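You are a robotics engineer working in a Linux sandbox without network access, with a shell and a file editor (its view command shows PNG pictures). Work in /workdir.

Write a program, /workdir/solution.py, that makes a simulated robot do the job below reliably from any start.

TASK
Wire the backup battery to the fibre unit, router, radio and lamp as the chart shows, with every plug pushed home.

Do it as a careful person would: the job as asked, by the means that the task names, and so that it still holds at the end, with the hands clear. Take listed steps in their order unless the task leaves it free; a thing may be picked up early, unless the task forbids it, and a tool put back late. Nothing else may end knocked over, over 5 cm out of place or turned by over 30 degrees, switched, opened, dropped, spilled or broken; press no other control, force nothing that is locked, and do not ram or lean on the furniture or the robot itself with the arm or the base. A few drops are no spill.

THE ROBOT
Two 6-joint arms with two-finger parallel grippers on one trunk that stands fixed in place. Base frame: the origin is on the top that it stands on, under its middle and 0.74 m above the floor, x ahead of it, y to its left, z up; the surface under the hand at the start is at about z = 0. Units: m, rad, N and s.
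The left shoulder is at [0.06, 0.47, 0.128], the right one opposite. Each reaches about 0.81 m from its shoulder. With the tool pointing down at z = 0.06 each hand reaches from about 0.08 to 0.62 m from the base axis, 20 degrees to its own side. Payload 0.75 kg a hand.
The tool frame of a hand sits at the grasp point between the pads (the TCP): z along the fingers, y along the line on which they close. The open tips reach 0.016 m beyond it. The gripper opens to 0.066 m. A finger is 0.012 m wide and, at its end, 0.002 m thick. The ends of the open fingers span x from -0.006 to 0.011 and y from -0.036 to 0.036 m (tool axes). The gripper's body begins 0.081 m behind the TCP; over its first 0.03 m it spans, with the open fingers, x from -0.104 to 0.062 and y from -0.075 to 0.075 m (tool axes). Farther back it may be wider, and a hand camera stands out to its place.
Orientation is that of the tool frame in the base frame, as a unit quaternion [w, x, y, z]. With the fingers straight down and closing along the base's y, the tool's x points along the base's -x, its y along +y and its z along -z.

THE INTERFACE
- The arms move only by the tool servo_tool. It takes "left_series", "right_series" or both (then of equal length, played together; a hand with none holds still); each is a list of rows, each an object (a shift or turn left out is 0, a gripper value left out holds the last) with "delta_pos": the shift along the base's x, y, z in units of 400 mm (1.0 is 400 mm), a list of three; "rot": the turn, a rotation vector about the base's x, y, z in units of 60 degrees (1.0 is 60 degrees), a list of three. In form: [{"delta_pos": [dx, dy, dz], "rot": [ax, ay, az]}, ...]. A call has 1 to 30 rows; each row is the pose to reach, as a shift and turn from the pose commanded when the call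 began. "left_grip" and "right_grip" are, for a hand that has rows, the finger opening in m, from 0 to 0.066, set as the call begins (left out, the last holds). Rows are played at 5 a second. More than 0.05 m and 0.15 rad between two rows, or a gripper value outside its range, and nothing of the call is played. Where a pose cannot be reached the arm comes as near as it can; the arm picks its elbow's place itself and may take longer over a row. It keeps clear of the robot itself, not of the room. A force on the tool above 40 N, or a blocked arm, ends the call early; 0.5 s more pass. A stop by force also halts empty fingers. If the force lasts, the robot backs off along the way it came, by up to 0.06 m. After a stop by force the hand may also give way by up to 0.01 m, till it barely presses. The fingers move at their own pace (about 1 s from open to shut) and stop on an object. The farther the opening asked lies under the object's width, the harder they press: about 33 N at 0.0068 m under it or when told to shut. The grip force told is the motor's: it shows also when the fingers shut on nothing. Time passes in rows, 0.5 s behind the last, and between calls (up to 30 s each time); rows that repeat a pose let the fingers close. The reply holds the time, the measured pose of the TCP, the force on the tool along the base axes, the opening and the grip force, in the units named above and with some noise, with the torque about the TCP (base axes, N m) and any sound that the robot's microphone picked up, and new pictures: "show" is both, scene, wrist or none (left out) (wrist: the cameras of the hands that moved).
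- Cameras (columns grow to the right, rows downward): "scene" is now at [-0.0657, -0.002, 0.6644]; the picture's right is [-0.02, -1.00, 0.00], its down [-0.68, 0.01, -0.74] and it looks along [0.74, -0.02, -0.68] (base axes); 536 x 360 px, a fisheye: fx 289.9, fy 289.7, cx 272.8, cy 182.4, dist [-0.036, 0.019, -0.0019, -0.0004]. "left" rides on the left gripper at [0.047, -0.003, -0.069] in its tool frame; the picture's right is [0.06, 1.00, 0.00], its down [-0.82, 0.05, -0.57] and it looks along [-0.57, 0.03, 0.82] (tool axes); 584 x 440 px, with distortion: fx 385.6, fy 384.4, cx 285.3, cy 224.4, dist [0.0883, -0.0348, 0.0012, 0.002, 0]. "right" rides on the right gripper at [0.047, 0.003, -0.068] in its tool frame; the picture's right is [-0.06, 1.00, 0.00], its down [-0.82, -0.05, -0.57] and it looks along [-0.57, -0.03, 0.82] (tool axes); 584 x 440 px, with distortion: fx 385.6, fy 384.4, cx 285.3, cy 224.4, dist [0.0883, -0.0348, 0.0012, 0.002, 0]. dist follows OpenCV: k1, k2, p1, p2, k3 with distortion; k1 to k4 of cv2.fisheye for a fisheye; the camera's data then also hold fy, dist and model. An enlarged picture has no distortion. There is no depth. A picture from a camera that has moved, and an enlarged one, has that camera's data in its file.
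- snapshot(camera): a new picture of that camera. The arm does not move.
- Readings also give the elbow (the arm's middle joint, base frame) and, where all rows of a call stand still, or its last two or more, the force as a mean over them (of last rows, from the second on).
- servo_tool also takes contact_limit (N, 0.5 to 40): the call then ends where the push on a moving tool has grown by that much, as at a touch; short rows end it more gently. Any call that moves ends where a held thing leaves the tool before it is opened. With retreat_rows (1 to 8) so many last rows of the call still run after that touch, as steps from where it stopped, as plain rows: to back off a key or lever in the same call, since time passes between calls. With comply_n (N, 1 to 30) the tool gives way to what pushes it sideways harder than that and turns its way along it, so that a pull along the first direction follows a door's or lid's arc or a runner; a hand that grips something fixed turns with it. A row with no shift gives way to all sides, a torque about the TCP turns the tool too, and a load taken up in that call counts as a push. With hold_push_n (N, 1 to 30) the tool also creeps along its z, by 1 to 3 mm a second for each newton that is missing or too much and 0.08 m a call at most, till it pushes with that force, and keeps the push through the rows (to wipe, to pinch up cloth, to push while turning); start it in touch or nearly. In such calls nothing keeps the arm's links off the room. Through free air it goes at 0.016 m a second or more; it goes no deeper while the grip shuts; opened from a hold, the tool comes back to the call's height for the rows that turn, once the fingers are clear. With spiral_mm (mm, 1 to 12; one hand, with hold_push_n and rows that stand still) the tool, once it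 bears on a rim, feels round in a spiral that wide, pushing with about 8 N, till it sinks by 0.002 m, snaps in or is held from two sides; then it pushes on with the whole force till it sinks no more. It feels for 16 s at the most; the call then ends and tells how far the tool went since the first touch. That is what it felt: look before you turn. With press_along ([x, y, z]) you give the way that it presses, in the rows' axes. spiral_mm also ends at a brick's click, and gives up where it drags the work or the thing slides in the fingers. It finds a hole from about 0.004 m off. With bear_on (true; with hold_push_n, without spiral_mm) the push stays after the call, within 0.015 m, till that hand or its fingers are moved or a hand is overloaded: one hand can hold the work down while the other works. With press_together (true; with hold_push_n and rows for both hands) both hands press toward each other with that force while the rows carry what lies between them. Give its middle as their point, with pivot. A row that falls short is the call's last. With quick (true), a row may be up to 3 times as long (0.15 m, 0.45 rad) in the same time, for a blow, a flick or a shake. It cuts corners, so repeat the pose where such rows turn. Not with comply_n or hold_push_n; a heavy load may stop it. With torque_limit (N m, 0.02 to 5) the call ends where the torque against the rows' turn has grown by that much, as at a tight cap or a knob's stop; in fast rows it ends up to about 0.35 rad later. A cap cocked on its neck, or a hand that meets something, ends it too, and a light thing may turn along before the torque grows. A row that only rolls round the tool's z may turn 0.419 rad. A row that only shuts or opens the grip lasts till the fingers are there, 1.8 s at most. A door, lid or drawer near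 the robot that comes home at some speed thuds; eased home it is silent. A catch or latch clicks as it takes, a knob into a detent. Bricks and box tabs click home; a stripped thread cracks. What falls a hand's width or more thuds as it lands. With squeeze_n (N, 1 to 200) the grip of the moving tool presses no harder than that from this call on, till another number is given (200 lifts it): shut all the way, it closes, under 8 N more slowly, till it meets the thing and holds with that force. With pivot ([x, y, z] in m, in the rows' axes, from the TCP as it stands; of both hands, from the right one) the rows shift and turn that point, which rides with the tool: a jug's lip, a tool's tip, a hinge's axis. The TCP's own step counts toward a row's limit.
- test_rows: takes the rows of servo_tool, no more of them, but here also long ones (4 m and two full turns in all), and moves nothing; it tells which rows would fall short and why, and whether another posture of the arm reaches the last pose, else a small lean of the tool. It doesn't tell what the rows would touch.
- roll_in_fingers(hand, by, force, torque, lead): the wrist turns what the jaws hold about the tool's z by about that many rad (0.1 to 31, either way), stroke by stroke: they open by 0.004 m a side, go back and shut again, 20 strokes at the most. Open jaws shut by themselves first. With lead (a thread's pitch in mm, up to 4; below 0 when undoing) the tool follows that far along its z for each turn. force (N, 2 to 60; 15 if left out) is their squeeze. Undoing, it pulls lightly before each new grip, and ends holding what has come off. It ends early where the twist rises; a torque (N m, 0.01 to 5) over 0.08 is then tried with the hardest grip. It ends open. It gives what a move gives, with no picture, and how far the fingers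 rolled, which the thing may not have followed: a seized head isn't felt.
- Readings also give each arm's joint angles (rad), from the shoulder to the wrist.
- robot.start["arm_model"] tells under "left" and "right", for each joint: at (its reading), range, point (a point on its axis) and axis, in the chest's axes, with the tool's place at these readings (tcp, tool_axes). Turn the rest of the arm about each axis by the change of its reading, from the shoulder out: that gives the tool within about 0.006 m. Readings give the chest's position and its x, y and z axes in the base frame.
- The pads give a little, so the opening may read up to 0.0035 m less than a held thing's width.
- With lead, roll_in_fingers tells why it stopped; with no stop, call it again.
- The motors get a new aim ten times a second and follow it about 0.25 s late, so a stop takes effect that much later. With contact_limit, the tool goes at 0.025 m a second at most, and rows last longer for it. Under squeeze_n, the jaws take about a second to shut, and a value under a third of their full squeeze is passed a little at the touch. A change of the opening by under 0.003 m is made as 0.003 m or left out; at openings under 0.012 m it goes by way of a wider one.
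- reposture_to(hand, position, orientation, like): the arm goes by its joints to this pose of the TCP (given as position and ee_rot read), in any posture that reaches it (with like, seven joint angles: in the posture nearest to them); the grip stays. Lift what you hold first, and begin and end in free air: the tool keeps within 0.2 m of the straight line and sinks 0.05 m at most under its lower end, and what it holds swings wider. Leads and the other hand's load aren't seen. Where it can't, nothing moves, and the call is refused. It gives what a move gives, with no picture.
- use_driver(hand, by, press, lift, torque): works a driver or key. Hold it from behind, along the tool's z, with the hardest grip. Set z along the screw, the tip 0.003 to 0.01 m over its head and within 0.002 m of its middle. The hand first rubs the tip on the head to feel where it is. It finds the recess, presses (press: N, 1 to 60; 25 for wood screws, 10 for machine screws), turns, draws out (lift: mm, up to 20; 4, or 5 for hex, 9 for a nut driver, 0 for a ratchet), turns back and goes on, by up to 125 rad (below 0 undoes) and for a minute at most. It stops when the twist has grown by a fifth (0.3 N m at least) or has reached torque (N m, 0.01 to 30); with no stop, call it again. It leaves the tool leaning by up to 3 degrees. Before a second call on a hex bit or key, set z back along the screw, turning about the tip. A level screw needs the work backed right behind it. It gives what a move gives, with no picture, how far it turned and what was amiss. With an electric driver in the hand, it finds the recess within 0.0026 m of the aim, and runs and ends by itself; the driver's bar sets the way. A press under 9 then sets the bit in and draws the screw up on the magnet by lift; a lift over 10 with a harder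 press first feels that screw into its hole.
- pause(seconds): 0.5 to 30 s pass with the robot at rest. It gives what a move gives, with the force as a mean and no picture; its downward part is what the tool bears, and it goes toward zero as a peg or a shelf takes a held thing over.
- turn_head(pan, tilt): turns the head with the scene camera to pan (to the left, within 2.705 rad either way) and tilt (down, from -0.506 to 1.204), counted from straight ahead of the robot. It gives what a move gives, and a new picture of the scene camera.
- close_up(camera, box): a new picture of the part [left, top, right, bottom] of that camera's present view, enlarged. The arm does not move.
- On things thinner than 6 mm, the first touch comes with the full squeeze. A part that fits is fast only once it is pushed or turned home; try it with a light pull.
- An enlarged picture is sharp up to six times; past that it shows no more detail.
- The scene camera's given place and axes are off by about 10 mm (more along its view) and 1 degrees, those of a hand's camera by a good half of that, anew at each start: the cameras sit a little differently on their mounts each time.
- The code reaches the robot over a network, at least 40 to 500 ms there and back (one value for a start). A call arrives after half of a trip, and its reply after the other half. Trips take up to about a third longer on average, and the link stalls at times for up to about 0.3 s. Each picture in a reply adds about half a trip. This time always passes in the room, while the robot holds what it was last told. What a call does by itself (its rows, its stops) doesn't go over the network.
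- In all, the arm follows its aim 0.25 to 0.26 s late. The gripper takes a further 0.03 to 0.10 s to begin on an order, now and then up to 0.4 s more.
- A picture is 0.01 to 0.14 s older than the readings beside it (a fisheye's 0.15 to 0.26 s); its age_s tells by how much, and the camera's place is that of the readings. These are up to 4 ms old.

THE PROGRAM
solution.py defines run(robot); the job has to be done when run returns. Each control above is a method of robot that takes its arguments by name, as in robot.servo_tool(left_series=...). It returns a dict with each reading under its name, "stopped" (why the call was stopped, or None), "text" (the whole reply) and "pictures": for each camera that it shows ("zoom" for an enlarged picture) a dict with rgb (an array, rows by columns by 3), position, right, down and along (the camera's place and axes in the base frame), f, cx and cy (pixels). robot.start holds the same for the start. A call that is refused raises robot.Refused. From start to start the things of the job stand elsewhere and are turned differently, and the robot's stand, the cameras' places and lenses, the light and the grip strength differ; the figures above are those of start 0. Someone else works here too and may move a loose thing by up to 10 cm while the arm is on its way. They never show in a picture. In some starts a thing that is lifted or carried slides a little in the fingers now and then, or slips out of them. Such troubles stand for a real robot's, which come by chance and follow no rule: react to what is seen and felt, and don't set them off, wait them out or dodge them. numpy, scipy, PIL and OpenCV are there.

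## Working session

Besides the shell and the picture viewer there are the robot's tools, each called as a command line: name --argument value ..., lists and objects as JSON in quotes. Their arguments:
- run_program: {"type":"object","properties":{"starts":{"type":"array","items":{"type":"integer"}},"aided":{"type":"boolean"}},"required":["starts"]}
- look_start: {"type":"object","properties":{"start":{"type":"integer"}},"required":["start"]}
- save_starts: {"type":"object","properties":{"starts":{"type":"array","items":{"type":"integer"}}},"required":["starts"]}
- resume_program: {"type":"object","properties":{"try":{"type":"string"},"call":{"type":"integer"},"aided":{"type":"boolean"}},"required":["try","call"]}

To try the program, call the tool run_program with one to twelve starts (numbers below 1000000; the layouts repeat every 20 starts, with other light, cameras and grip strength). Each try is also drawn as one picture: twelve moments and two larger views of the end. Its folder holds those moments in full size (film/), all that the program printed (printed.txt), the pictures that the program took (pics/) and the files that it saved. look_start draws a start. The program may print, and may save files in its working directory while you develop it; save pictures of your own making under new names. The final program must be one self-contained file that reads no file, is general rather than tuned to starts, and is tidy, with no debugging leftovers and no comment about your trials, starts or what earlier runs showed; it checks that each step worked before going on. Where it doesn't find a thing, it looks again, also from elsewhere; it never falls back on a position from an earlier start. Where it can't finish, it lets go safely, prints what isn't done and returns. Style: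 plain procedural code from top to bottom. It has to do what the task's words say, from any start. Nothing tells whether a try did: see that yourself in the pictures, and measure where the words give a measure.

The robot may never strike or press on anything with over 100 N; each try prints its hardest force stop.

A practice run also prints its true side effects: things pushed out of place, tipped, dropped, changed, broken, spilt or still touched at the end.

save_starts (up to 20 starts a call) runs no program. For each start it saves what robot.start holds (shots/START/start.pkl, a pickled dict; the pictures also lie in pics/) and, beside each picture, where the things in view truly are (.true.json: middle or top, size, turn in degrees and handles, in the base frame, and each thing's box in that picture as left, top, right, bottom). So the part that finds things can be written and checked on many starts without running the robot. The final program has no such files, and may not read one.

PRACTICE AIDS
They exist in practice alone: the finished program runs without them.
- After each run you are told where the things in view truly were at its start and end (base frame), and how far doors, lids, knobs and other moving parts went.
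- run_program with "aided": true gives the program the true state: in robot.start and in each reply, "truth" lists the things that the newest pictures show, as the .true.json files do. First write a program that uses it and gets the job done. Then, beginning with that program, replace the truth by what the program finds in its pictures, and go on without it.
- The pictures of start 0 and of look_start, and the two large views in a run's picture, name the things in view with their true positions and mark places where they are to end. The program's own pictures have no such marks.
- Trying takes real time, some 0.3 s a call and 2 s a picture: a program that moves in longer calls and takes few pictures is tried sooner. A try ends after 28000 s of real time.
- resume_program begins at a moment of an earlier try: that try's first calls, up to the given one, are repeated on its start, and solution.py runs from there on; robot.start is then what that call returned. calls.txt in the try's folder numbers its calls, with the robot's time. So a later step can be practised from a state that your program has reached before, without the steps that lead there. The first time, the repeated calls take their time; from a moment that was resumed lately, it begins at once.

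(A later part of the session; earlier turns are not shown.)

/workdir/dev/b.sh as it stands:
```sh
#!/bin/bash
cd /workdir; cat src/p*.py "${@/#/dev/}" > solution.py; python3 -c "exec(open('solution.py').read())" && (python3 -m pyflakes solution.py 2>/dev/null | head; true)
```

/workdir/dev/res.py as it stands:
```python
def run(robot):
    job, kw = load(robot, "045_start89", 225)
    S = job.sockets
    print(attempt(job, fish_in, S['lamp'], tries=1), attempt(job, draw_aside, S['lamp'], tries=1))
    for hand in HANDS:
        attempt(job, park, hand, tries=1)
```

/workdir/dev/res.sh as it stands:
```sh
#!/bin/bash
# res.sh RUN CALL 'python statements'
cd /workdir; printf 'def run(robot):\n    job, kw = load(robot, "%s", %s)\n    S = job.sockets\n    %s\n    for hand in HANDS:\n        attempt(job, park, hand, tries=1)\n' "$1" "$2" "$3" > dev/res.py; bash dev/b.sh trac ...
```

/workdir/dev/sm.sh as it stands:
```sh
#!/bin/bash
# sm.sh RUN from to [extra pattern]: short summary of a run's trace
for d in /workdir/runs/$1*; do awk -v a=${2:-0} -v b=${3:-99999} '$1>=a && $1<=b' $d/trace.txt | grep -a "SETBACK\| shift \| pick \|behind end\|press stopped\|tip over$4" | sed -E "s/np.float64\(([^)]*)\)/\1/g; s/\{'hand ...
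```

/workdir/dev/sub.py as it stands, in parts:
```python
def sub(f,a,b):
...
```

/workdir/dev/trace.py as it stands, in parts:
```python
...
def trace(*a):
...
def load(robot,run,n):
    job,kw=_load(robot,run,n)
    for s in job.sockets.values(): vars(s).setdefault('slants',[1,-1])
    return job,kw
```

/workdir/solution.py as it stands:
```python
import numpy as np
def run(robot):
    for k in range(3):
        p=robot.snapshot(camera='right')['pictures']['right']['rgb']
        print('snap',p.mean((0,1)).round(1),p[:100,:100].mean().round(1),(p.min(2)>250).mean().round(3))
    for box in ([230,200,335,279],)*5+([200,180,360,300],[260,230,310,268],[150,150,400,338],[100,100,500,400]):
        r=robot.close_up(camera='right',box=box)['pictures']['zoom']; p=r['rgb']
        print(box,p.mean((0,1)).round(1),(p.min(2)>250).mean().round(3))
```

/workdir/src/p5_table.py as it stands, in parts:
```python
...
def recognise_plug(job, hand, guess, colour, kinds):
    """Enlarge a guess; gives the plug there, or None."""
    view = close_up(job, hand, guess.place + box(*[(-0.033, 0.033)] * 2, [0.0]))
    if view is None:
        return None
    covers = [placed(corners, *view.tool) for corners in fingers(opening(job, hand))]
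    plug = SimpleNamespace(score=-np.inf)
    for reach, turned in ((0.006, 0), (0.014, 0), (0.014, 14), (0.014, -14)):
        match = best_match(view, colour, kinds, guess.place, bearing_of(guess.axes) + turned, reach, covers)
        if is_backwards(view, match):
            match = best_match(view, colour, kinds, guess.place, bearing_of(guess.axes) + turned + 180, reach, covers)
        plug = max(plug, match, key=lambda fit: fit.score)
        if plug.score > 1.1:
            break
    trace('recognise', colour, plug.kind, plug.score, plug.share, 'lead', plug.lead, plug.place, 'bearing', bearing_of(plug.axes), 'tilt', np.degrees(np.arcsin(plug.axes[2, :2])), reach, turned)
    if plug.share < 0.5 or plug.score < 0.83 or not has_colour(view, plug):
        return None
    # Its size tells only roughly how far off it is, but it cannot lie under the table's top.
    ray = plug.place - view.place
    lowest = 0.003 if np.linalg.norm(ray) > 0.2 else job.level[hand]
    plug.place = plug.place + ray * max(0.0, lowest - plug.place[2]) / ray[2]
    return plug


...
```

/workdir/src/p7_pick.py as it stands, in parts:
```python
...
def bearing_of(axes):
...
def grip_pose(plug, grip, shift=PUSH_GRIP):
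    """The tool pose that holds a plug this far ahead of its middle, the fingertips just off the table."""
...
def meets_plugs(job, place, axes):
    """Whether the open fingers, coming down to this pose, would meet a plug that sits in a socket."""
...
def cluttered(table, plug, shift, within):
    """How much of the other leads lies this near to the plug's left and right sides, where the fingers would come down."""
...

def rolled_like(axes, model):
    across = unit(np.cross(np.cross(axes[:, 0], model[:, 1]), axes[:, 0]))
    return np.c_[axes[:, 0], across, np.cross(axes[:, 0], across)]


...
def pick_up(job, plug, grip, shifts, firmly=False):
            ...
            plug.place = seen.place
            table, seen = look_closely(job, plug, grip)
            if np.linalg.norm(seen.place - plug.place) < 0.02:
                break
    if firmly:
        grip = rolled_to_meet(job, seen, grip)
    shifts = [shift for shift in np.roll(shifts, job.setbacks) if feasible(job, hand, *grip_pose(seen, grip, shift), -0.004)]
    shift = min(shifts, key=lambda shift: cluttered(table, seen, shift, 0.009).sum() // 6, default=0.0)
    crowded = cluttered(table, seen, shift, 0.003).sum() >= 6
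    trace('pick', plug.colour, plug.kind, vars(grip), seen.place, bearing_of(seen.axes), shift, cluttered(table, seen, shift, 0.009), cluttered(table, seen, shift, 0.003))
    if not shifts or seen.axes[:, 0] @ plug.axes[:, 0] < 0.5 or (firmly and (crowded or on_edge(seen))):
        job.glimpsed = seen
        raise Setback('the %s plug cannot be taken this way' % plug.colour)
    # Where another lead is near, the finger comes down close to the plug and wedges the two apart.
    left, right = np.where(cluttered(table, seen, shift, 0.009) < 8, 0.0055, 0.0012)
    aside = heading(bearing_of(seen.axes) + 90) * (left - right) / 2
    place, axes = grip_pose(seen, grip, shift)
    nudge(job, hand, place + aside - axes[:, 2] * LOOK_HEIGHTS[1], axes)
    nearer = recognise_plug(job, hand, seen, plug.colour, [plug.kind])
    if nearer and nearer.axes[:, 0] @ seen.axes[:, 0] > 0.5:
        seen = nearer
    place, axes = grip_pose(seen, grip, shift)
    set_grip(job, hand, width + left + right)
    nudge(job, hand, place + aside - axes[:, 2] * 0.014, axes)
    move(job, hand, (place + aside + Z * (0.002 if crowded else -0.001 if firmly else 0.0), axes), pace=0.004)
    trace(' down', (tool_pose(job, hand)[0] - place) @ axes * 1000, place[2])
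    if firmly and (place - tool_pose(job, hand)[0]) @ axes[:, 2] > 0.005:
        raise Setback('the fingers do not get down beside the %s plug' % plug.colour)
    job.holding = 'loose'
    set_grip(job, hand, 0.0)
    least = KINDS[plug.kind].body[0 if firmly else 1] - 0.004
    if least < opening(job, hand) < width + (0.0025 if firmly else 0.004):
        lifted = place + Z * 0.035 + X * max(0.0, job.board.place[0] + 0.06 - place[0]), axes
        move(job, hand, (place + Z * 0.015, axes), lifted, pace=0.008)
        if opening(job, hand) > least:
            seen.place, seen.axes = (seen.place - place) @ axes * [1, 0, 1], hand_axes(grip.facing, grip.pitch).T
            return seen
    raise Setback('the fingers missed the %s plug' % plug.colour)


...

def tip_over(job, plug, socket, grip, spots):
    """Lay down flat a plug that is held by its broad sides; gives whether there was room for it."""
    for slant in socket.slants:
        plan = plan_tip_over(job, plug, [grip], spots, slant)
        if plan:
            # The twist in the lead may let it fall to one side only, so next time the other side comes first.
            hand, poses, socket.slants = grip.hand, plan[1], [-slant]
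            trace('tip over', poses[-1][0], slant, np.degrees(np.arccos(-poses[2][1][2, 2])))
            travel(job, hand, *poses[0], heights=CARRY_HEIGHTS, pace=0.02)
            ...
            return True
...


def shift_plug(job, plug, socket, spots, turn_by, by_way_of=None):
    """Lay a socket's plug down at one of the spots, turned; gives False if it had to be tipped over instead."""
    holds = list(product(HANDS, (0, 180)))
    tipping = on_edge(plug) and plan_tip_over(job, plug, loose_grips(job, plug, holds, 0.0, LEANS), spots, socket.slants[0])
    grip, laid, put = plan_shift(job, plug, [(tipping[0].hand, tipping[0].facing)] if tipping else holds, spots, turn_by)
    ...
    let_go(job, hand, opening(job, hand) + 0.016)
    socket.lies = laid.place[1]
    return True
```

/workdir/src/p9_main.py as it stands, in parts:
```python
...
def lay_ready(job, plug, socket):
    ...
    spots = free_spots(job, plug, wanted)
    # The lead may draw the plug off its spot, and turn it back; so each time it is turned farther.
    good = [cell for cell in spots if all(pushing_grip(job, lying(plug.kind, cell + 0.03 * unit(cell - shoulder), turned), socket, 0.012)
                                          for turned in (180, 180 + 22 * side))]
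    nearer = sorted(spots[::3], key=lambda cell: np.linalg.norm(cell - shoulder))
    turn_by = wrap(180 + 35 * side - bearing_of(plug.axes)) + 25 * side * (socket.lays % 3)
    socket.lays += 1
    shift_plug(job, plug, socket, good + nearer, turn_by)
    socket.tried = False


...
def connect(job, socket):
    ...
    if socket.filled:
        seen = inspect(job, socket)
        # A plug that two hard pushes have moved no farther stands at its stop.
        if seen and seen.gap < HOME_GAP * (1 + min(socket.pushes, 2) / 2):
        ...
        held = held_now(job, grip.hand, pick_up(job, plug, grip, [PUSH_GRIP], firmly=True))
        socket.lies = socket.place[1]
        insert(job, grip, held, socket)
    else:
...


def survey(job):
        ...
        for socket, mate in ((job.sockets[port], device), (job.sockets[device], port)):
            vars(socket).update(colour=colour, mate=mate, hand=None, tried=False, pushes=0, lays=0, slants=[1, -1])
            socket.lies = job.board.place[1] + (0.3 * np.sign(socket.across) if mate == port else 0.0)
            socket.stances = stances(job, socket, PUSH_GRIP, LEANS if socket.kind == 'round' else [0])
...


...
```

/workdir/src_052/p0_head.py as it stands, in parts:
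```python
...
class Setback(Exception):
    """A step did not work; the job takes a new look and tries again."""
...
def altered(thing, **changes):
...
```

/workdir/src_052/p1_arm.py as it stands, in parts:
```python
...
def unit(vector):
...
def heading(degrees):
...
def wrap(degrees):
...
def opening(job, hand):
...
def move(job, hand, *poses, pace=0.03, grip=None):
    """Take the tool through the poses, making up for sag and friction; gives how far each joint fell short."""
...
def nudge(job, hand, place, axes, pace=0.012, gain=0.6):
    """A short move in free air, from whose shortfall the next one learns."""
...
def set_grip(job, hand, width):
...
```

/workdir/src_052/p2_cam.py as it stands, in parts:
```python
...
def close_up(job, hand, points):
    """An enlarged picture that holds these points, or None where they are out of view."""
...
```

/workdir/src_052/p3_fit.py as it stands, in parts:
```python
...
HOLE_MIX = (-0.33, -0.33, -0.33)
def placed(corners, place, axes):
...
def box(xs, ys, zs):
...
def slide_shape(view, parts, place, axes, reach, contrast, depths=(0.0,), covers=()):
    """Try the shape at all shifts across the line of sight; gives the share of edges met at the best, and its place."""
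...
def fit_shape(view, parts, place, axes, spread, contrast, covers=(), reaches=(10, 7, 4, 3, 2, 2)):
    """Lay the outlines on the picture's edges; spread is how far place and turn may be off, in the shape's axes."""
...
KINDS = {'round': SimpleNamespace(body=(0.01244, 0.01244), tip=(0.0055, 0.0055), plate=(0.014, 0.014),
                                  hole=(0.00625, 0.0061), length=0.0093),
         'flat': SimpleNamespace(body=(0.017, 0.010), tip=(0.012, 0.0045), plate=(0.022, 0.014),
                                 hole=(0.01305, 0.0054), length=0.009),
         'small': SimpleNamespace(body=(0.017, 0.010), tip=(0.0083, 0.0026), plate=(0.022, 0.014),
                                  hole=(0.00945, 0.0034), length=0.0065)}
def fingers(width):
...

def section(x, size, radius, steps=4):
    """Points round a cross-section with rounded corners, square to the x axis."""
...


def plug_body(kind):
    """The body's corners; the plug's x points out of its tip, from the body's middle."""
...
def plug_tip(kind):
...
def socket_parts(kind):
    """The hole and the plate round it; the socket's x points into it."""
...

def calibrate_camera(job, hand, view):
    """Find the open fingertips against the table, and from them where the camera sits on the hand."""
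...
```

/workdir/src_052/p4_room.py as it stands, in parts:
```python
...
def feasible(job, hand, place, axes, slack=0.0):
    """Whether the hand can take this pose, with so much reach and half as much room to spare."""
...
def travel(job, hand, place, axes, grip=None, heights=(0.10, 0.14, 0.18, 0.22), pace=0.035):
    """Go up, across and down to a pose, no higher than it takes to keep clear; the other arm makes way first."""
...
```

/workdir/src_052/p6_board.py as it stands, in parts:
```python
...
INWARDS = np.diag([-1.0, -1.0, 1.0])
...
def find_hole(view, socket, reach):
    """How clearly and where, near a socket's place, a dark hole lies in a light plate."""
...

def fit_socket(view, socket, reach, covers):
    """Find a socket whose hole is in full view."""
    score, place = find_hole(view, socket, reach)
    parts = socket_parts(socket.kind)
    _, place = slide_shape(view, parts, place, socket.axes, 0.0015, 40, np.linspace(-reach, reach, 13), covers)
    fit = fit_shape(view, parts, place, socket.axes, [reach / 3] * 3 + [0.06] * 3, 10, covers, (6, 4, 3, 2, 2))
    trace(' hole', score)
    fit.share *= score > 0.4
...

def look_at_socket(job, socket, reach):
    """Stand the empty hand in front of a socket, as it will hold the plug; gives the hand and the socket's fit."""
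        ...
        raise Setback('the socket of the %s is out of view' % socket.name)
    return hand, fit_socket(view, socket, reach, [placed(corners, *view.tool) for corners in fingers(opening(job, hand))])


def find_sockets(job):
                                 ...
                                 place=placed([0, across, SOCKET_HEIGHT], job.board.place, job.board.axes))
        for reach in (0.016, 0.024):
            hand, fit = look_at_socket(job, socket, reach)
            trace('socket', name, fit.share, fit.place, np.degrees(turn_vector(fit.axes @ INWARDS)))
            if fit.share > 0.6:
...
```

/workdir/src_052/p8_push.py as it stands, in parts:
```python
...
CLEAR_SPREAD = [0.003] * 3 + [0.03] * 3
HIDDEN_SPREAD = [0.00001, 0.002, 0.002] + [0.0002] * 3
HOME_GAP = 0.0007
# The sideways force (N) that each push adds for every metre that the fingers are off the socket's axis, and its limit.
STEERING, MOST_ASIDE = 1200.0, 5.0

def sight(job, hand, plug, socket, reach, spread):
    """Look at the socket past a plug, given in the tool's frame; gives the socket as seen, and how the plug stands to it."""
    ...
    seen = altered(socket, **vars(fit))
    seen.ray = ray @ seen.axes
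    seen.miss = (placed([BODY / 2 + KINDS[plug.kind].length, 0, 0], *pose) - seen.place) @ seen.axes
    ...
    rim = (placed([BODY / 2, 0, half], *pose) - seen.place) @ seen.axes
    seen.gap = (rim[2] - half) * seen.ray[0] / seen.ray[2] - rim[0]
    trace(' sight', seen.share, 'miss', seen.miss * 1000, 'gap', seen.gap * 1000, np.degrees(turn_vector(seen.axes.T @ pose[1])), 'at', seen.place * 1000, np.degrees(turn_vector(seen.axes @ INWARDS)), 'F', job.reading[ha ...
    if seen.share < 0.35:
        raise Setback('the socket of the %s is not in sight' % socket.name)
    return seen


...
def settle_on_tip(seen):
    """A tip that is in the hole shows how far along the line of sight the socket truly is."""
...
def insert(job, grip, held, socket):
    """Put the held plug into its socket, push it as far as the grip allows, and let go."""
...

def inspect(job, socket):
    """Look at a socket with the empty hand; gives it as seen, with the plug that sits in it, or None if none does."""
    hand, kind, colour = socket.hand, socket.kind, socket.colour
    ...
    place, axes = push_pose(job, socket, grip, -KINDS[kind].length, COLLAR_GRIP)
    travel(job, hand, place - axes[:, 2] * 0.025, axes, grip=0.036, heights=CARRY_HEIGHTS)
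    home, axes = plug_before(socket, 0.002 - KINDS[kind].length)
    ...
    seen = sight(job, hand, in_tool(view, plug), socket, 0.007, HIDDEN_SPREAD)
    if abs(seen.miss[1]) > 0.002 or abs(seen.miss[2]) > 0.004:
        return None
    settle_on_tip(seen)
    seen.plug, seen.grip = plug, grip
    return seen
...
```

```bash
cd /workdir && bash dev/sm.sh 058_start124 520 1100 2>&1 | cut -c1-210 | head -90
```

```text
552 shift [0.346 0.277 0.010] 93.16 to [0.363 0.485 0.006] -170 l f0 p0 r0
555 pick orange round l f0 p0 r10 [0.333 0.275 0.004] 90.95 0.000 [0 0] [0 0]
578 pick orange flat l f180 p18 r0 [0.400 0.127 -0.002] -102.4 -0.005 [22 0] [5 0]
595 SETBACK the orange plug sits badly in the fingers
604 shift [0.366 0.054 0.003] -150.3 to [0.393 0.057 0.005] -145 l f0 p0 r0
608 pick orange flat l f0 p0 r0 [0.356 0.048 0.005] -151.3 0.008 [0 0] [0 0]
628 pick orange flat l f180 p18 r0 [0.397 0.069 -0.007] -135.5 -0.005 [0 0] [0 0]
679 shift [0.395 0.467 0.011] 127.2 to [0.378 0.336 0.006] -145 l f0 p0 r0
683 pick orange round l f0 p0 r0 [0.389 0.458 0.007] 125.2 0.000 [0 0] [0 0]
704 pick orange round l f180 p22 r0 [0.377 0.349 0.001] -134.2 -0.005 [0 0] [0 0]
781 shift [0.423 0.281 0.017] 147.9 to [0.378 0.188 0.005] -120 l f0 p0 r0
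785 pick white small l f0 p0 r0 [0.406 0.280 0.004] 146.3 0.000 [0 0] [0 0]
805 pick white small l f180 p26 r0 [0.372 0.207 0.006] -76.04 -0.005 [15 0] [14 0]
805 SETBACK the white plug cannot be taken this way
810 shift [0.372 0.207 0.006] -76.04 to [0.363 0.173 0.005] -95 l f0 p0 r0
814 pick white small l f0 p0 r0 [0.388 0.199 0.011] -72.71 -0.009 [8 0] [5 0]
822 SETBACK the left arm stopped: : the held thing left the tool; the commanded pose is now the measured one
832 shift [0.394 0.226 0.016] -69.78 to [0.378 0.173 0.005] -145 l f180 p0 r0
836 pick white small l f180 p0 r0 [0.379 0.225 0.008] -71.37 0.008 [0 16] [0 6]
842 SETBACK the fingers missed the white plug
851 shift [0.390 0.227 0.012] -70.84 to [0.363 0.173 0.005] -120 l f180 p0 r0
855 pick white small l f180 p0 r0 [0.377 0.225 0.005] -72.45 -0.009 [0 3] [0 3]
876 SETBACK the white plug is no longer where it was
885 shift [0.382 0.175 0.011] -63.33 to [0.393 0.158 0.005] -95 l f0 p0 r0
890 pick white small l f0 p0 r0 [0.370 0.172 0.006] -64.75 -0.005 [0 0] [0 0]
912 SETBACK the white plug is no longer where it was
921 shift [0.408 0.179 0.013] -46.34 to [0.378 0.173 0.005] -145 l f180 p0 r0
925 pick white small l f180 p0 r0 [0.394 0.178 0.006] -47.86 -0.005 [51 0] [10 0]
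945 pick white small l f180 p26 r0 [0.374 0.185 0.007] -67.66 -0.005 [54 4] [19 4]
945 SETBACK the white plug cannot be taken this way
1003 shift [0.398 0.185 0.012] -64.16 to [0.363 0.188 0.005] -120 l f0 p0 r0
1007 pick white small l f0 p0 r0 [0.386 0.182 0.006] -65.49 0.008 [14 0] [0 0]
1027 pick white small l f180 p26 r0 [0.360 0.206 0.000] -76.33 0.000 [58 0] [12 0]
1027 SETBACK the white plug cannot be taken this way
1032 shift [0.360 0.206 0.000] -76.33 to [0.378 0.173 0.005] -95 l f0 p0 r0
1036 pick white small l f0 p0 r0 [0.373 0.202 0.008] -75.31 -0.009 [16 0] [12 0]
1058 SETBACK the white plug is no longer where it was
1067 shift [0.397 0.183 0.012] -55.69 to [0.363 0.173 0.005] -145 l f180 p0 r0
1071 pick white small l f180 p0 r0 [0.383 0.181 0.007] -57.23 0.008 [15 0] [1 0]
1091 pick white small l f180 p26 r0 [0.363 0.198 0.007] -69.77 0.000 [45 0] [26 0]
1091 SETBACK the white plug cannot be taken this way
1097 shift [0.363 0.198 0.007] -69.77 to [0.363 0.188 0.005] -120 l f180 p0 r0
```

```bash
cd /workdir && cat dev/pc.py | head -40; ls runs/058_start124/pics | sed -n 1,400p | awk -F_ '$1>=570 && $1<=600' | grep png | tr '\n' ' '; bash dev/sm.sh 058_start124 568 600 "\|held\|recog\|down"
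```

```text
# pc.py [-c n] [-s WxH] RUN:call,call ...   montage by call number
import sys,os,cv2
sys.path.insert(0,'/workdir/dev')
from pv import listing
from mont import mont
a=sys.argv[1:]; cols=4; size=(438,330)
while a[0].startswith('-'):
    if a[0]=='-c': cols=int(a[1])
    if a[0]=='-s': size=tuple(map(int,a[1].split('x')))
    a=a[2:]
ims=[]
for x in a:
    run,cs=x.split(':'); L=listing(run)
    for c in cs.split(','):
        if '-' in c: lo,hi=map(int,c.split('-')); sel=[l for l in L if lo<=l[1]<=hi]
        else: sel=[min(L,key=lambda l:abs(l[1]-int(c)))]
        for t,c,f in sel:
            im=cv2.resize(cv2.imread(f),size,interpolation=cv2.INTER_AREA); s='%s c%d'%(run,c)
            cv2.putText(im,s,(3,14),0,0.5,(0,0,0),3); cv2.putText(im,s,(3,14),0,0.5,(0,255,255),1); ims.append(im)
if os.path.exists('/workdir/view/m.png'): os.remove('/workdir/view/m.png')
mont(ims,cols=cols,size=size)
575 recognise orange flat 1.536 0.991 lead 0.714 [0.417 0.124 0.011] bearing -100.1 tilt [-4.036 4.49] 0.006 0
578 recognise orange flat 1.433 0.832 lead 1.433 [0.400 0.127 -0.002] bearing -102.4 tilt [-6.869 0.106] 0.006 0
578 pick orange flat l f180 p18 r0 [0.400 0.127 -0.002] -102.4 -0.005 [22 0] [5 0]
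580 recognise orange flat 1.436 0.814 lead 1.436 [0.398 0.122 -0.001] bearing -102.7 tilt [-6.389 1.003] 0.006 0
583  down [-0.299 -0.326 -1.965] 0.013
586 held 0.993 [-8.055 0.492 15.81] [-30.74 1.574 19.42] [-1.33 9.054 -2.602] 0.016
589 held 0.938 [-8.16 0.536 15.93] [-30.89 1.813 19.21] [-1.836 8.256 -3.059] 0.016
595 held 0.821 [-9.354 0.064 15.44] [-32.31 0.191 16.87] [0.048 3.582 -0.318] 0.016
595 SETBACK the orange plug sits badly in the fingers
```

```bash
cd /workdir && python3 dev/pc.py -c 3 -s 500x376 058_start124:577,578,580,586,589,595
```

```text
(no output)
```

View /workdir/view/m.png

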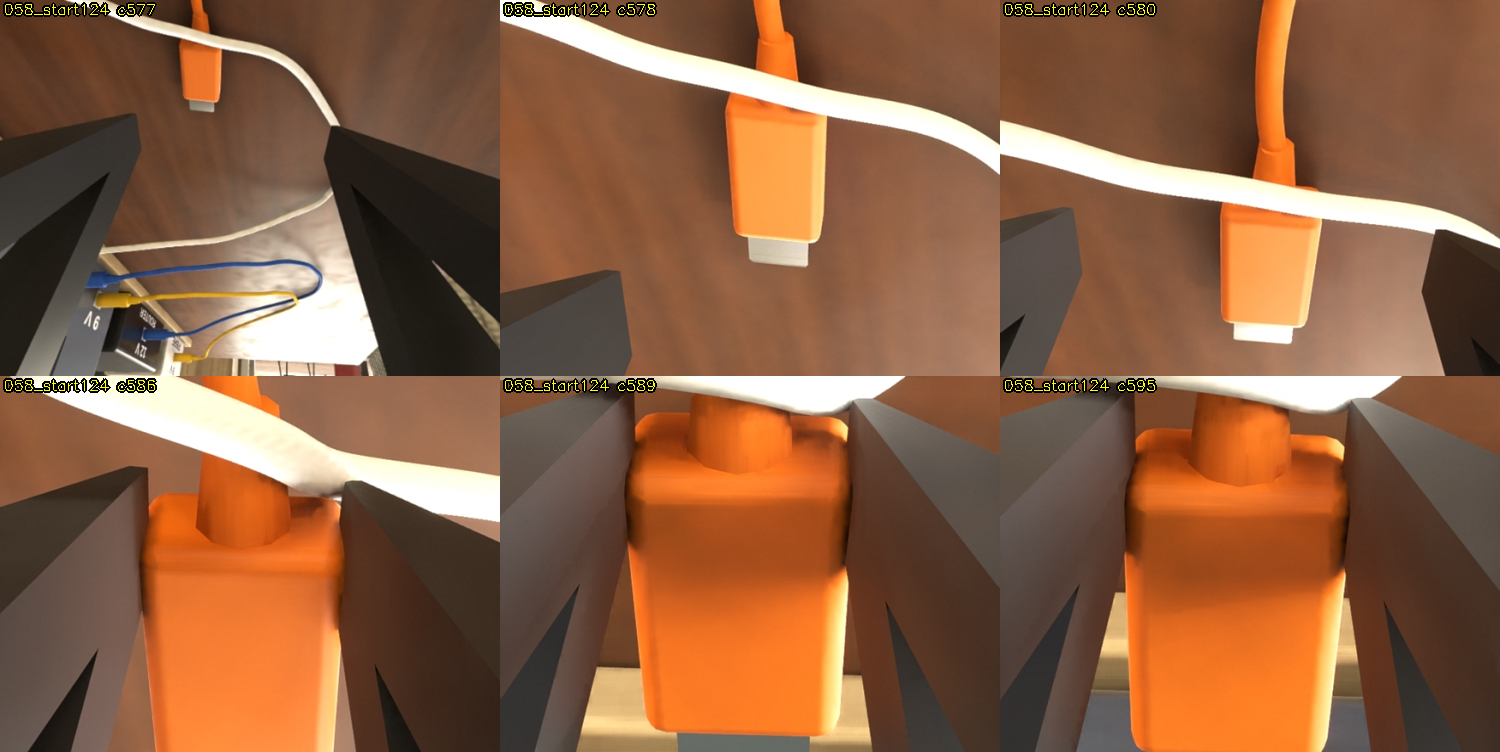

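```bash
cd /workdir && for r in 058_start128 058_start123; do echo == $r; grep -a "SETBACK\|== connect\|socket fibre" runs/$r/trace.txt | cut -c1-110 | head -40; done; echo; grep -a " sight" runs/058_start12*/trace.txt | awk '{ if ($4<0.6) print $1,$4}' | sed 's/runs.058_//; s/.trace.txt//' | tr '\n' ';'
```

```text
== 058_start128
34 69 socket fibre unit 0.2557 [0.3177 -0.3246 0.040] [0.1945 -2.219 1.873]
36 71 socket fibre unit 0.2557 [0.3204 -0.3246 0.043] [-0.077 0.2616 1.709]
36 71 SETBACK the socket of the fibre unit is not in sight
74 147 socket fibre unit 0.2566 [0.3189 -0.3245 0.041] [0.2486 -1.235 2.085]
76 149 socket fibre unit 0.9801 [0.3138 -0.3244 0.037] [-0.7151 -1.786 2.87]
107 214 == connect 12 V 213.8
167 288 == connect 12 V 288.5
193 337 == connect 12 V 336.9
200 350 SETBACK the blue plug cannot be taken this way
203 355 == connect 12 V 355.2
224 395 == connect 12 V 395.3
280 467 == connect 12 V 466.7
283 468 == connect router 468.4
308 522 == connect router 522.1
358 585 == connect router 585
384 632 == connect 9 V 632
391 648 SETBACK the yellow plug cannot be taken this way
394 653 == connect 9 V 653.1
413 691 == connect 9 V 691.1
466 756 == connect 9 V 756.2
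469 758 == connect fibre unit 757.9
491 801 == connect fibre unit 800.7
514 840 SETBACK the socket of the fibre unit is not in sight
518 849 == connect fibre unit 848.8
540 892 == connect fibre unit 891.7
562 931 SETBACK the socket of the fibre unit is not in sight
566 940 == connect fibre unit 939.5
587 976 == connect fibre unit 976.1
638 1042 == connect fibre unit 1042
668 1100 == connect USB A 1100
688 1142 SETBACK the white plug is no longer where it was
691 1149 == connect USB A 1149
714 1197 == connect USB A 1197
778 1282 == connect USB A 1282
781 1284 == connect radio 1284
803 1328 == connect radio 1328
850 1390 == connect radio 1390
876 1438 == connect USB B 1438
891 1466 SETBACK the orange plug cannot be taken this way
894 1473 == connect USB B 1473
== 058_start123
33 67 socket fibre unit 0.9731 [0.3148 -0.3192 0.046] [1.469 0.9745 -1.13]
68 140 == connect 12 V 139.9
130 228 == connect 12 V 227.9
133 230 == connect router 229.6
155 273 == connect router 273.1
205 337 == connect router 336.6
231 385 == connect 9 V 385.1
281 451 == connect 9 V 451
284 453 == connect fibre unit 452.7
306 496 == connect fibre unit 495.7
356 559 == connect fibre unit 558.7
388 622 == connect USB A 621.5
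435 682 SETBACK the socket of the USB A is not in sight
439 688 == connect USB A 688.5
442 691 == connect radio 690.6
464 734 == connect radio 734
515 804 == connect radio 804.3
541 852 == connect USB B 851.7
594 919 == connect USB B 919.2
597 921 == connect lamp 921
618 963 == connect lamp 963
668 1028 == connect lamp 1028
671 1030 == connect 12 V 1030
678 1046 == connect router 1046
681 1049 == connect 9 V 1049
684 1052 == connect fibre unit 1052
687 1056 == connect USB A 1056
694 1072 == connect radio 1072
697 1075 == connect USB B 1075
700 1078 == connect lamp 1078

start123:435 0.1536;start123:597 0.5883;start123:700 0.5828;start124:474 0.5902;start124:667 0.4161;start124:773 0.5911;start126:665 0.421;start128:276 0.3645;start128:514 0.2617;start128:562 0.2697;
```

```bash
cd /workdir && python3 dev/pc.py -c 4 -s 400x300 058_start128:34,36,76,276,514,562 058_start123:435 058_start124:667; cat dev/t58.py | head -50
```

```text
exec(open('/workdir/dev/t37.py').read().split("if __name__")[0])
trace=lambda *a:None
out=[]
for run in sorted(glob.glob('/workdir/runs/05[38]_start*')):
    run=run.split('/')[-1]
    job,L=setup(run); s=job.sockets['fibre unit']
    lines=[l.split() for l in open('/workdir/runs/'+run+'/trace.txt')]
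    cur=None; prev=None; row=[]
    for l in lines:
        if l[2:4]==['==','connect']: cur=l[4]
        if cur=='fibre' and l[2]=='hole' and int(l[0]) in L:
            c=int(l[0]); v=camera_of(job,'right',pic(L[c]))
            cov=[placed(k,*v.tool) for k in fingers(0.0112)]
            s.axes=job.tilt['right']@job.board.axes@INWARDS
            full=fit_socket(v,s,0.01,cov)
            parts=socket_parts('round')[:1]
            h=fit_shape(v,parts,full.place,s.axes,[0.01]*3+[0.001]*3,10,cov,(6,4,3,2,2))
            row.append('%.2f %.1f'%(full.share,1000*(np.linalg.norm(h.place-v.place)-np.linalg.norm(full.place-v.place)))+(' x%.1f'%(h.place[0]*1000) if '128' in run else ''))
    print(run,' | '.join(row))
```

View /workdir/view/m.png

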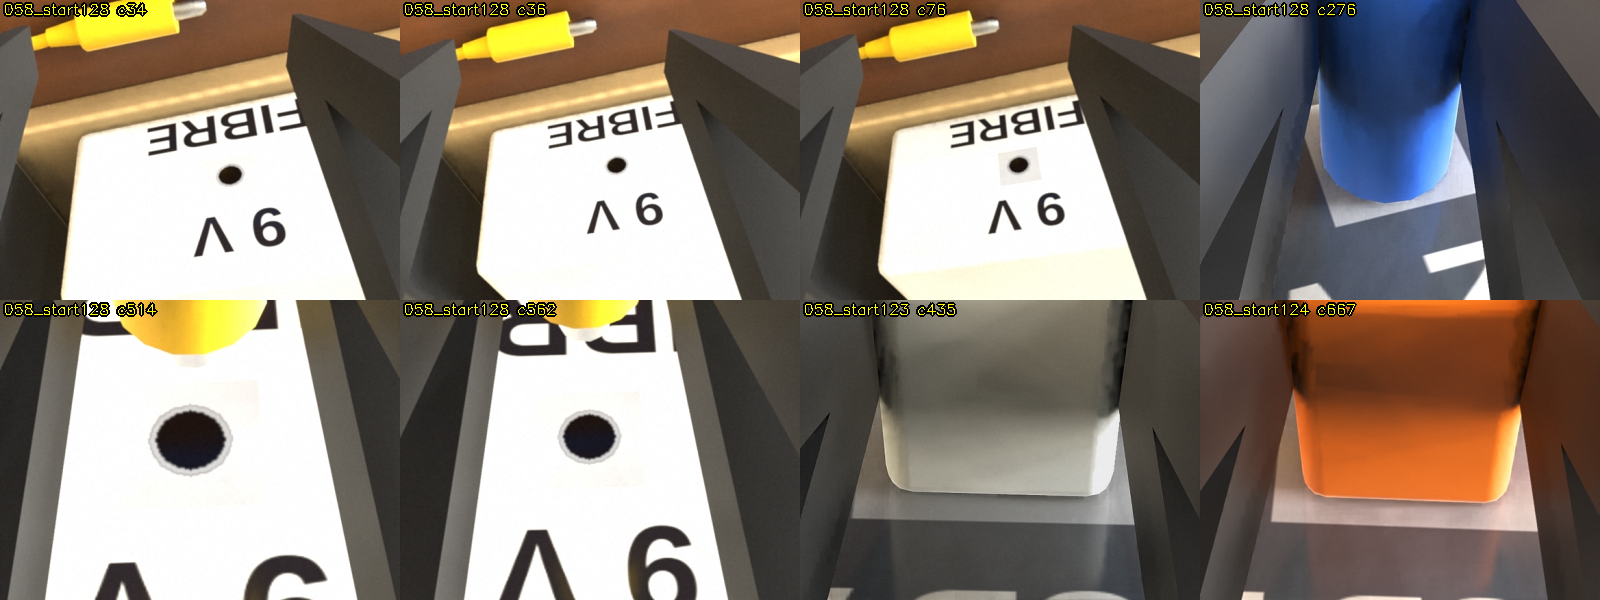

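```bash
cd /workdir && cp -r src src_058 && cat dev/sub.py && cat > /tmp/e1.py <<'EOF'
import sys; sys.path.insert(0,'/workdir/dev')
from sub import sub
# swing
sub('p9_main.py', """    # The lead may draw the plug off its spot, and turn it back; so each time it is turned farther.
    good =""", """    good =""")
sub('p9_main.py', """    turn_by = wrap(180 + 35 * side - bearing_of(plug.axes)) + 25 * side * (socket.lays % 3)
    socket.lays += 1
    shift_plug(job, plug, socket, good + nearer, turn_by)
""", """    # The lead swings the plug round as it is let go, so the swing that was seen last time is allowed for.
    if socket.laid:
        socket.swing = np.clip(wrap(bearing_of(plug.axes) - bearing_of(socket.laid.axes)), -60, 60)
    bearing = 180 + (35, 50, 20)[socket.lays % 3] * side - socket.swing
    socket.lays += 1
    socket.laid = shift_plug(job, plug, socket, good + nearer, wrap(bearing - bearing_of(plug.axes)))
""")
sub('p9_main.py', """        socket.lies = socket.place[1]
        insert(""", """        socket.lies, socket.laid = socket.place[1], None
        insert(""")
sub('p9_main.py', """            vars(socket).update(colour=colour, mate=mate, hand=None, tried=False, pushes=0, lays=0, slants=[1, -1])
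""", """            vars(socket).update(colour=colour, mate=mate, hand=None, tried=False, pushes=0, lays=0, laid=None, swing=0.0,
                                slants=[1, -1])
""")
sub('p7_pick.py', """turned; gives False if it had to be tipped over instead.\"\"\"
    holds = list(product(HANDS, (0, 180)))
""", """turned; gives it as laid, or None if it had to be tipped over instead.\"\"\"
    holds, socket.laid = list(product(HANDS, (0, 180))), None
""")
sub('p7_pick.py', """tip_over(job, plug, socket, grip, spots):
        return False
""", """tip_over(job, plug, socket, grip, spots):
        return None
""")
sub('p7_pick.py', """    socket.lies = laid.place[1]
    return True
""", """    socket.lies = laid.place[1]
    return laid
""")
# recognise
sub('p5_table.py', "    if plug.share < 0.5 or plug.score < 0.83 or not", "    if plug.share < 0.5 or plug.score < (0.7 if plug.share > 0.85 else 0.83) or not")
# sweep
sub('p7_pick.py', """    crowded = cluttered(table, seen, shift, 0.003).sum() >= 6
    trace('pick', plug.colour, plug.kind, vars(grip), seen.place, bearing_of(seen.axes), shift, cluttered(table, seen, shift, 0.009), cluttered(table, seen, shift, 0.003))
""", """    landing = clear_landing(job, table, seen, grip, shift)
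    crowded = cluttered(table, seen, landing, 0.003).sum() >= 6
    trace('pick', plug.colour, plug.kind, vars(grip), seen.place, bearing_of(seen.axes), shift, cluttered(table, seen, shift, 0.009), cluttered(table, seen, shift, 0.003), 'SWEEP %.3f' % landing if landing > shift else '')
""")
sub('p7_pick.py', """    left, right = np.where(cluttered(table, seen, shift, 0.009) < 8, 0.0055, 0.0012)
    aside = heading(bearing_of(seen.axes) + 90) * (left - right) / 2
    place, axes = grip_pose(seen, grip, shift)
""", """    left, right = np.where(cluttered(table, seen, landing, 0.009) < 8, 0.0055, 0.0012)
    aside = heading(bearing_of(seen.axes) + 90) * (left - right) / 2
    place, axes = grip_pose(seen, grip, landing)
""")
sub('p7_pick.py', """    place, axes = grip_pose(seen, grip, shift)
    set_grip(job, hand, width + left + right)
    nudge(job, hand, place + aside - axes[:, 2] * 0.014, axes)
""", """    place, axes = grip_pose(seen, grip, shift)
    ahead = heading(bearing_of(seen.axes))
    set_grip(job, hand, width + left + right)
    nudge(job, hand, place + aside + ahead * (landing - shift) - axes[:, 2] * 0.014, axes)
    if landing > shift:
        # The open fingers sweep a lead that crosses the plug back off its body.
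        move(job, hand, *((place + ahead * way + Z * 0.001, axes) for way in (landing - shift, -0.005)), pace=0.003)
""")
sub('p7_pick.py', """def rolled_like(axes, model):""", """def clear_landing(job, table, plug, grip, shift):
    \"\"\"The first place from this shift towards a plug's tip where both its sides are free; else the shift itself.\"\"\"
    for landing in shift + np.array([0.0, 0.007, 0.013, 0.019]):
        pose = grip_pose(plug, grip, landing)
        if cluttered(table, plug, landing, 0.009).sum() < 6 and feasible(job, grip.hand, *pose, -0.004) and not meets_plugs(job, *pose):
            return landing
    return shift


def rolled_like(axes, model):""")
# washed-out plate
sub('p3_fit.py', """def calibrate_camera(job, hand, view):""", """def socket_shapes(kind):
    \"\"\"What to look for in one picture after another; where glare washes the plate out, the hole alone has to do at last.\"\"\"
    parts = socket_parts(kind)
    return [parts] * 3 + [[(parts[0][0] * [1, 1.06, 1.06], HOLE_MIX)]]


def calibrate_camera(job, hand, view):""")
sub('p6_board.py', """def fit_socket(view, socket, reach, covers):
    \"\"\"Find a socket whose hole is in full view.\"\"\"
    score, place = find_hole(view, socket, reach)
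    parts = socket_parts(socket.kind)
""", """def fit_socket(view, socket, parts, reach, covers):
    \"\"\"Find a socket whose hole is in full view.\"\"\"
    score, place = find_hole(view, socket, reach)
""")
sub('p6_board.py', """    fit = fit_shape(view, parts, place, socket.axes, [reach / 3] * 3 + [0.06] * 3, 10, covers, (6, 4, 3, 2, 2))
""", """    spread = [reach / 3] * 3 + [0.06 if len(parts) > 1 else 0.001] * 3
    fit = fit_shape(view, parts, place, socket.axes, spread, 10, covers, (6, 4, 3, 2, 2))
""")
sub('p6_board.py', "def look_at_socket(job, socket, reach):", "def look_at_socket(job, socket, parts, reach):")
sub('p6_board.py', """    return hand, fit_socket(view, socket, reach, [placed(corners, *view.tool) for corners in fingers(opening(job, hand))])
""", """    return hand, fit_socket(view, socket, parts, reach, finger_covers(job, hand, view))
""")
sub('p6_board.py', """        for reach in (0.016, 0.024):
            hand, fit = look_at_socket(job, socket, reach)
""", """        for parts, reach in zip(socket_shapes(kind), (0.016, 0.024, 0.024, 0.02)):
            hand, fit = look_at_socket(job, socket, parts, reach)
""")
sub('p6_board.py', """        covers = [placed(corners, *view.tool) for corners in fingers(opening(job, hand))]
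        fit = fit_shape(view, parts, place, INWARDS, [0.01] * 3 + [0.05] * 3, 15, covers, (4, 3, 2, 2))
""", """        fit = fit_shape(view, parts, place, INWARDS, [0.01] * 3 + [0.05] * 3, 15, finger_covers(job, hand, view), (4, 3, 2, 2))
""")
sub('p3_fit.py', """def section(x, size, radius, steps=4):""", """def finger_covers(job, hand, view):
    return [placed(corners, *view.tool) for corners in fingers(opening(job, hand))]


def section(x, size, radius, steps=4):""")
sub('p5_table.py', "    covers = [placed(corners, *view.tool) for corners in fingers(opening(job, hand))]\n", "    covers = finger_covers(job, hand, view)\n")
s=open('/workdir/src/p8_push.py').read()
a=s.index('def sight('); b=s.index("    seen.ray = ray @ seen.axes")
s=s[:a]+'''def find_socket(job, hand, plug, socket, reach, spread):
    """Look at a socket past a plug, given in the tool's frame; gives the picture and the socket as seen in it, or None."""
    for parts in socket_shapes(socket.kind):
        view = close_up(job, hand, placed(box([0.0], *[(-0.011 - reach, 0.011 + reach)] * 2), socket.place, socket.axes))
        if view is None:
            raise Setback('the socket of the %s is out of view' % socket.name)
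        covers = finger_covers(job, hand, view) + [placed(placed(corners, plug.place, plug.axes), *view.tool)
                                                   for corners in (plug_body(plug.kind), plug_tip(plug.kind))]
        if spread is CLEAR_SPREAD:
            fit = fit_socket(view, socket, parts, reach, covers)
        else:
            inwards, ray = socket.axes[:, 0], socket.place - view.place
            _, place = slide_shape(view, parts, socket.place, socket.axes, reach, 40, covers=covers)
            place = place - ray * ((place - socket.place) @ inwards) / (ray @ inwards)
            fit = fit_shape(view, parts, place, socket.axes, spread, 10, covers)
        if fit.share > (0.35 if len(parts) > 1 else 0.7):
            return view, altered(socket, **vars(fit))
        trace(' retake', fit.share, len(parts))
    return view, None


def sight(job, hand, plug, socket, reach, spread):
    """The socket as seen past a plug, with how the plug stands to it; where the plug hides it, it is taken to have stayed."""
    view, seen = find_socket(job, hand, plug, socket, reach, spread)
    if not seen and spread is CLEAR_SPREAD:
        raise Setback('the socket of the %s is not in sight' % socket.name)
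    seen = seen or altered(socket, share=0.0)
    pose, ray = (placed(plug.place, *view.tool), view.tool[1] @ plug.axes), unit(socket.place - view.place)
'''+s[b:]
open('/workdir/src/p8_push.py','w').write(s)
sub('p8_push.py', """    seen.gap = (rim[2] - half) * seen.ray[0] / seen.ray[2] - rim[0]
""", """    seen.gap = (rim[2] - half) * seen.ray[0] / seen.ray[2] - rim[0] if seen.share else UNSURE_GAP
""")
sub('p8_push.py', """    if seen.share < 0.35:
        raise Setback('the socket of the %s is not in sight' % socket.name)
    return seen
""", """    return seen
""")
sub('p8_push.py', "HOME_GAP = 0.0007\n", "# A plug is home within the first gap; one whose gap cannot be seen is treated like one that may need more pushes.\nHOME_GAP, UNSURE_GAP = 0.0007, 0.0013\n")
sub('p8_push.py', """def inspect(job, socket):
""", """def inspect(job, socket, height):
""")
sub('p8_push.py', "    travel(job, hand, place - axes[:, 2] * 0.025, axes, grip=0.036", "    travel(job, hand, place - axes[:, 2] * height, axes, grip=0.036")
sub('p8_push.py', """    covers = [placed(corners, *view.tool) for corners in fingers(opening(job, hand))]
    plug = SimpleNamespace(share=0.0)
""", """    covers, plug = finger_covers(job, hand, view), SimpleNamespace(share=0.0)
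""")
sub('p8_push.py', """    if abs(seen.miss[1]) > 0.002 or abs(seen.miss[2]) > 0.004:
        return None
    settle_on_tip(seen)
""", """    if not seen.share:
        seen.place = seen.place + seen.axes @ (seen.miss - X * KINDS[kind].length)
    elif abs(seen.miss[1]) < 0.002 and abs(seen.miss[2]) < 0.004:
        settle_on_tip(seen)
    else:
        return None
""")
sub('p9_main.py', "        seen = inspect(job, socket)\n", "        seen = inspect(job, socket, 0.025) or inspect(job, socket, 0.037)\n")
EOF
python3 /tmp/e1.py && sed -i "s/vars(s).setdefault('slants',\[1,-1\])/[vars(s).setdefault(k,v) for k,v in dict(slants=[1,-1],laid=None,swing=0.0).items()]/" dev/trace.py && bash dev/b.sh trace.py; grep -n "in fingers(opening" src/*.py; ls runs/058_start124/job_5*.pkl runs/058_start124/job_7*.pkl
```

```text
def sub(f,a,b):
    s=open('/workdir/src/'+f).read(); assert s.count(a)==1,(f,a,s.count(a)); open('/workdir/src/'+f,'w').write(s.replace(a,b))
src/p3_fit.py:128:    return [placed(corners, *view.tool) for corners in fingers(opening(job, hand))]
src/p3_fit.py:177:    parts = [(corners, FINGER_MIX) for corners in fingers(opening(job, hand))]
src/p5_table.py:32:    for corners in fingers(opening(job, hand)):
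runs/058_start124/job_531.pkl
runs/058_start124/job_534.pkl
runs/058_start124/job_537.pkl
runs/058_start124/job_540.pkl
runs/058_start124/job_544.pkl
runs/058_start124/job_571.pkl
runs/058_start124/job_599.pkl
runs/058_start124/job_731.pkl
runs/058_start124/job_734.pkl
runs/058_start124/job_737.pkl
runs/058_start124/job_740.pkl
runs/058_start124/job_743.pkl
runs/058_start124/job_747.pkl
runs/058_start124/job_750.pkl
runs/058_start124/job_757.pkl
runs/058_start124/job_760.pkl
runs/058_start124/job_763.pkl
runs/058_start124/job_766.pkl
runs/058_start124/job_773.pkl
runs/058_start124/job_798.pkl
```

```bash
cd /workdir && bash dev/res.sh 058_start124 571 'attempt(job, connect, S["USB B"], tries=10); attempt(job, connect, S["radio"], tries=1)'; tail -5 solution.py
```

```text
    job, kw = load(robot, "058_start124", 571)
    S = job.sockets
    attempt(job, connect, S["USB B"], tries=10); attempt(job, connect, S["radio"], tries=1)
    for hand in HANDS:
        attempt(job, park, hand, tries=1)
```

resume_program --try "058_start124" --call 571 --aided true

```text
start 124: the program ran to its end; ended at 1183 s after 63 calls; force stops 1, the hardest at 40 N; side effects: none; picture: runs/060_start124/film.png
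truly, at the start (base frame, m): yellow lead middle [0.344, 0.04, 0.004]; yellow round plug middle [0.351, 0.283, 0.006], turned -8.0 degrees; yellow round plug middle [0.315, -0.199, 0.006], turned 165.0 degrees; blue lead middle [0.494, 0.003, 0.003]; blue round plug middle [0.578, 0.229, 0.006], turned -31.0 degrees; blue round plug middle [0.458, -0.24, 0.006], turned 174.0 degrees; white lead middle [0.538, 0.033, 0.003]; white flat plug middle [0.523, -0.201, 0.005], turned 165.0 degrees; white small flat plug middle [0.531, 0.268, 0.005], turned -13.0 degrees; orange lead middle [0.336, 0.113, 0.003]; orange flat plug middle [0.378, -0.128, 0.006], turned -160.0 degrees; orange round plug middle [0.324, 0.356, 0.006], turned -4.0 degrees
truly, at the end (base frame, m): yellow lead middle [0.387, -0.218, 0.02]; yellow round plug middle [0.28, -0.096, 0.042], turned 89.0 degrees; yellow round plug middle [0.279, -0.37, 0.042], turned 90.0 degrees; blue lead middle [0.402, -0.141, 0.018]; blue round plug middle [0.279, -0.045, 0.042], turned 90.0 degrees; blue round plug middle [0.279, -0.225, 0.042], turned 89.0 degrees; white lead middle [0.399, 0.07, 0.018]; white small flat plug middle [0.281, 0.181, 0.042], turned 91.0 degrees; orange lead middle [0.39, 0.229, 0.011]; orange flat plug middle [0.28, 0.055, 0.043], turned 91.0 degrees; orange round plug middle [0.382, 0.465, 0.006], turned 25.0 degrees
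```

```bash
cd /workdir && bash dev/sm.sh 060_start124 568 700 "\|held\|down\|inspect\|retake"; python3 dev/pc.py -c 3 -s 500x376 060_start124:580,587,590
```

```text
578 pick orange flat l f180 p18 r0 [0.400 0.127 -0.001] -102.3 -0.005 [20 0] [5 0] SWEEP 0.002
584  down [-0.638 -0.141 1.198] 0.014
587 held 0.824 [-3.335 0.101 14.23] [-25.24 0.341 21.25] [0.055 17.77 -0.616] 0.016
590 held 0.947 [-3.851 0.174 14.97] [-26.01 0.646 21.12] [-0.234 15.51 -1.16] 0.016
596 held 0.929 [-3.815 0.047 14.81] [-26.37 0.268 19.33] [1.179 11.31 -0.673] 0.016
606 held 0.932 [-3.735 0.022 14.64] [-26.26 0.293 19.27] [1.143 11.59 -0.796] 0.016
609 held 0.934 [-3.743 0.020 14.67] [-26.28 0.290 19.27] [1.221 11.53 -0.802] 0.016
612 held 0.935 [-3.744 0.027 14.69] [-26.28 0.293 19.28] [1.233 11.49 -0.790] 0.016
615 held 0.931 [-3.71 0.037 14.67] [-26.22 0.344 19.36] [0.847 11.77 -0.857] 0.016
618 held 0.915 [-3.702 0.060 14.66] [-26.27 0.294 19.1] [1.156 11.13 -0.699] 0.016
625 inspect USB B l f180 p18 r0 0.978 [10.24 -2.549 -1.795] [-0.004 -0.571 0.722]
628 inspect radio l f180 p18 r0 0.964 [4.753 0.460 2.081] [-0.023 -1.683 1.554]
```

View /workdir/view/m.png

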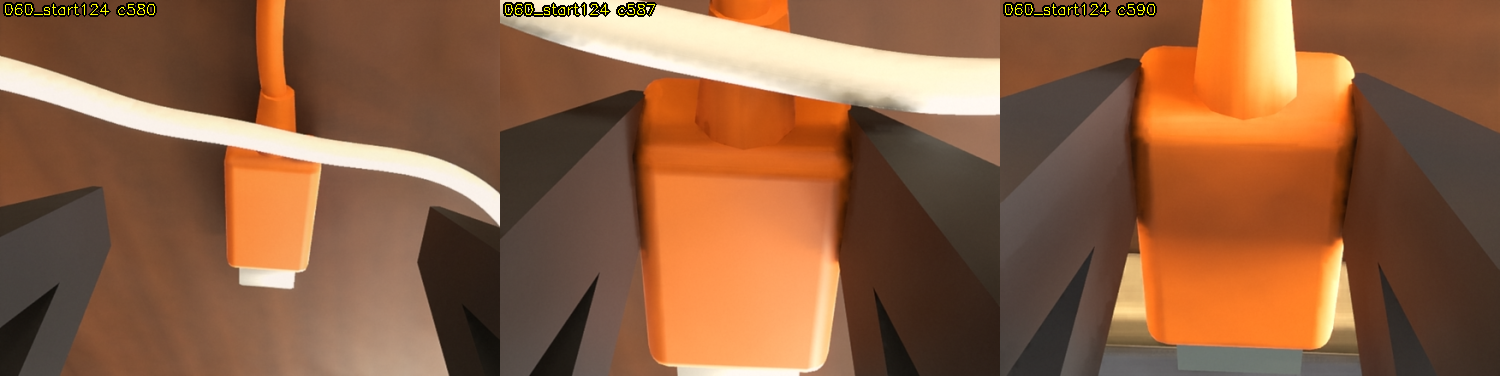

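```bash
cd /workdir && grep -a "== connect" runs/058_start124/trace.txt | awk '$1>=760 && $1<=800'; bash dev/res.sh 058_start124 773 'attempt(job, connect, S["radio"], tries=10)'
```

```text
760 1419 == connect 9 V 1419
763 1423 == connect fibre unit 1423
766 1428 == connect USB A 1428
773 1446 == connect radio 1446
798 1501 == connect radio 1501
```

resume_program --try "058_start124" --call 773 --aided true

```text
start 124: the program ran to its end; ended at 1605 s after 85 calls; force stops 0; side effects: none; picture: runs/061_start124/film.png
truly, at the start (base frame, m): yellow lead middle [0.344, 0.04, 0.004]; yellow round plug middle [0.351, 0.283, 0.006], turned -8.0 degrees; yellow round plug middle [0.315, -0.199, 0.006], turned 165.0 degrees; blue lead middle [0.494, 0.003, 0.003]; blue round plug middle [0.578, 0.229, 0.006], turned -31.0 degrees; blue round plug middle [0.458, -0.24, 0.006], turned 174.0 degrees; white lead middle [0.538, 0.033, 0.003]; white flat plug middle [0.523, -0.201, 0.005], turned 165.0 degrees; white small flat plug middle [0.531, 0.268, 0.005], turned -13.0 degrees; orange lead middle [0.336, 0.113, 0.003]; orange flat plug middle [0.378, -0.128, 0.006], turned -160.0 degrees; orange round plug middle [0.324, 0.356, 0.006], turned -4.0 degrees
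truly, at the end (base frame, m): yellow lead middle [0.387, -0.218, 0.02]; yellow round plug middle [0.28, -0.096, 0.042], turned 89.0 degrees; yellow round plug middle [0.279, -0.37, 0.042], turned 90.0 degrees; blue lead middle [0.402, -0.141, 0.018]; blue round plug middle [0.279, -0.225, 0.042], turned 89.0 degrees; white lead middle [0.396, 0.104, 0.023]; white small flat plug middle [0.281, 0.18, 0.043], turned 90.0 degrees; orange lead middle [0.378, 0.163, 0.019]
```

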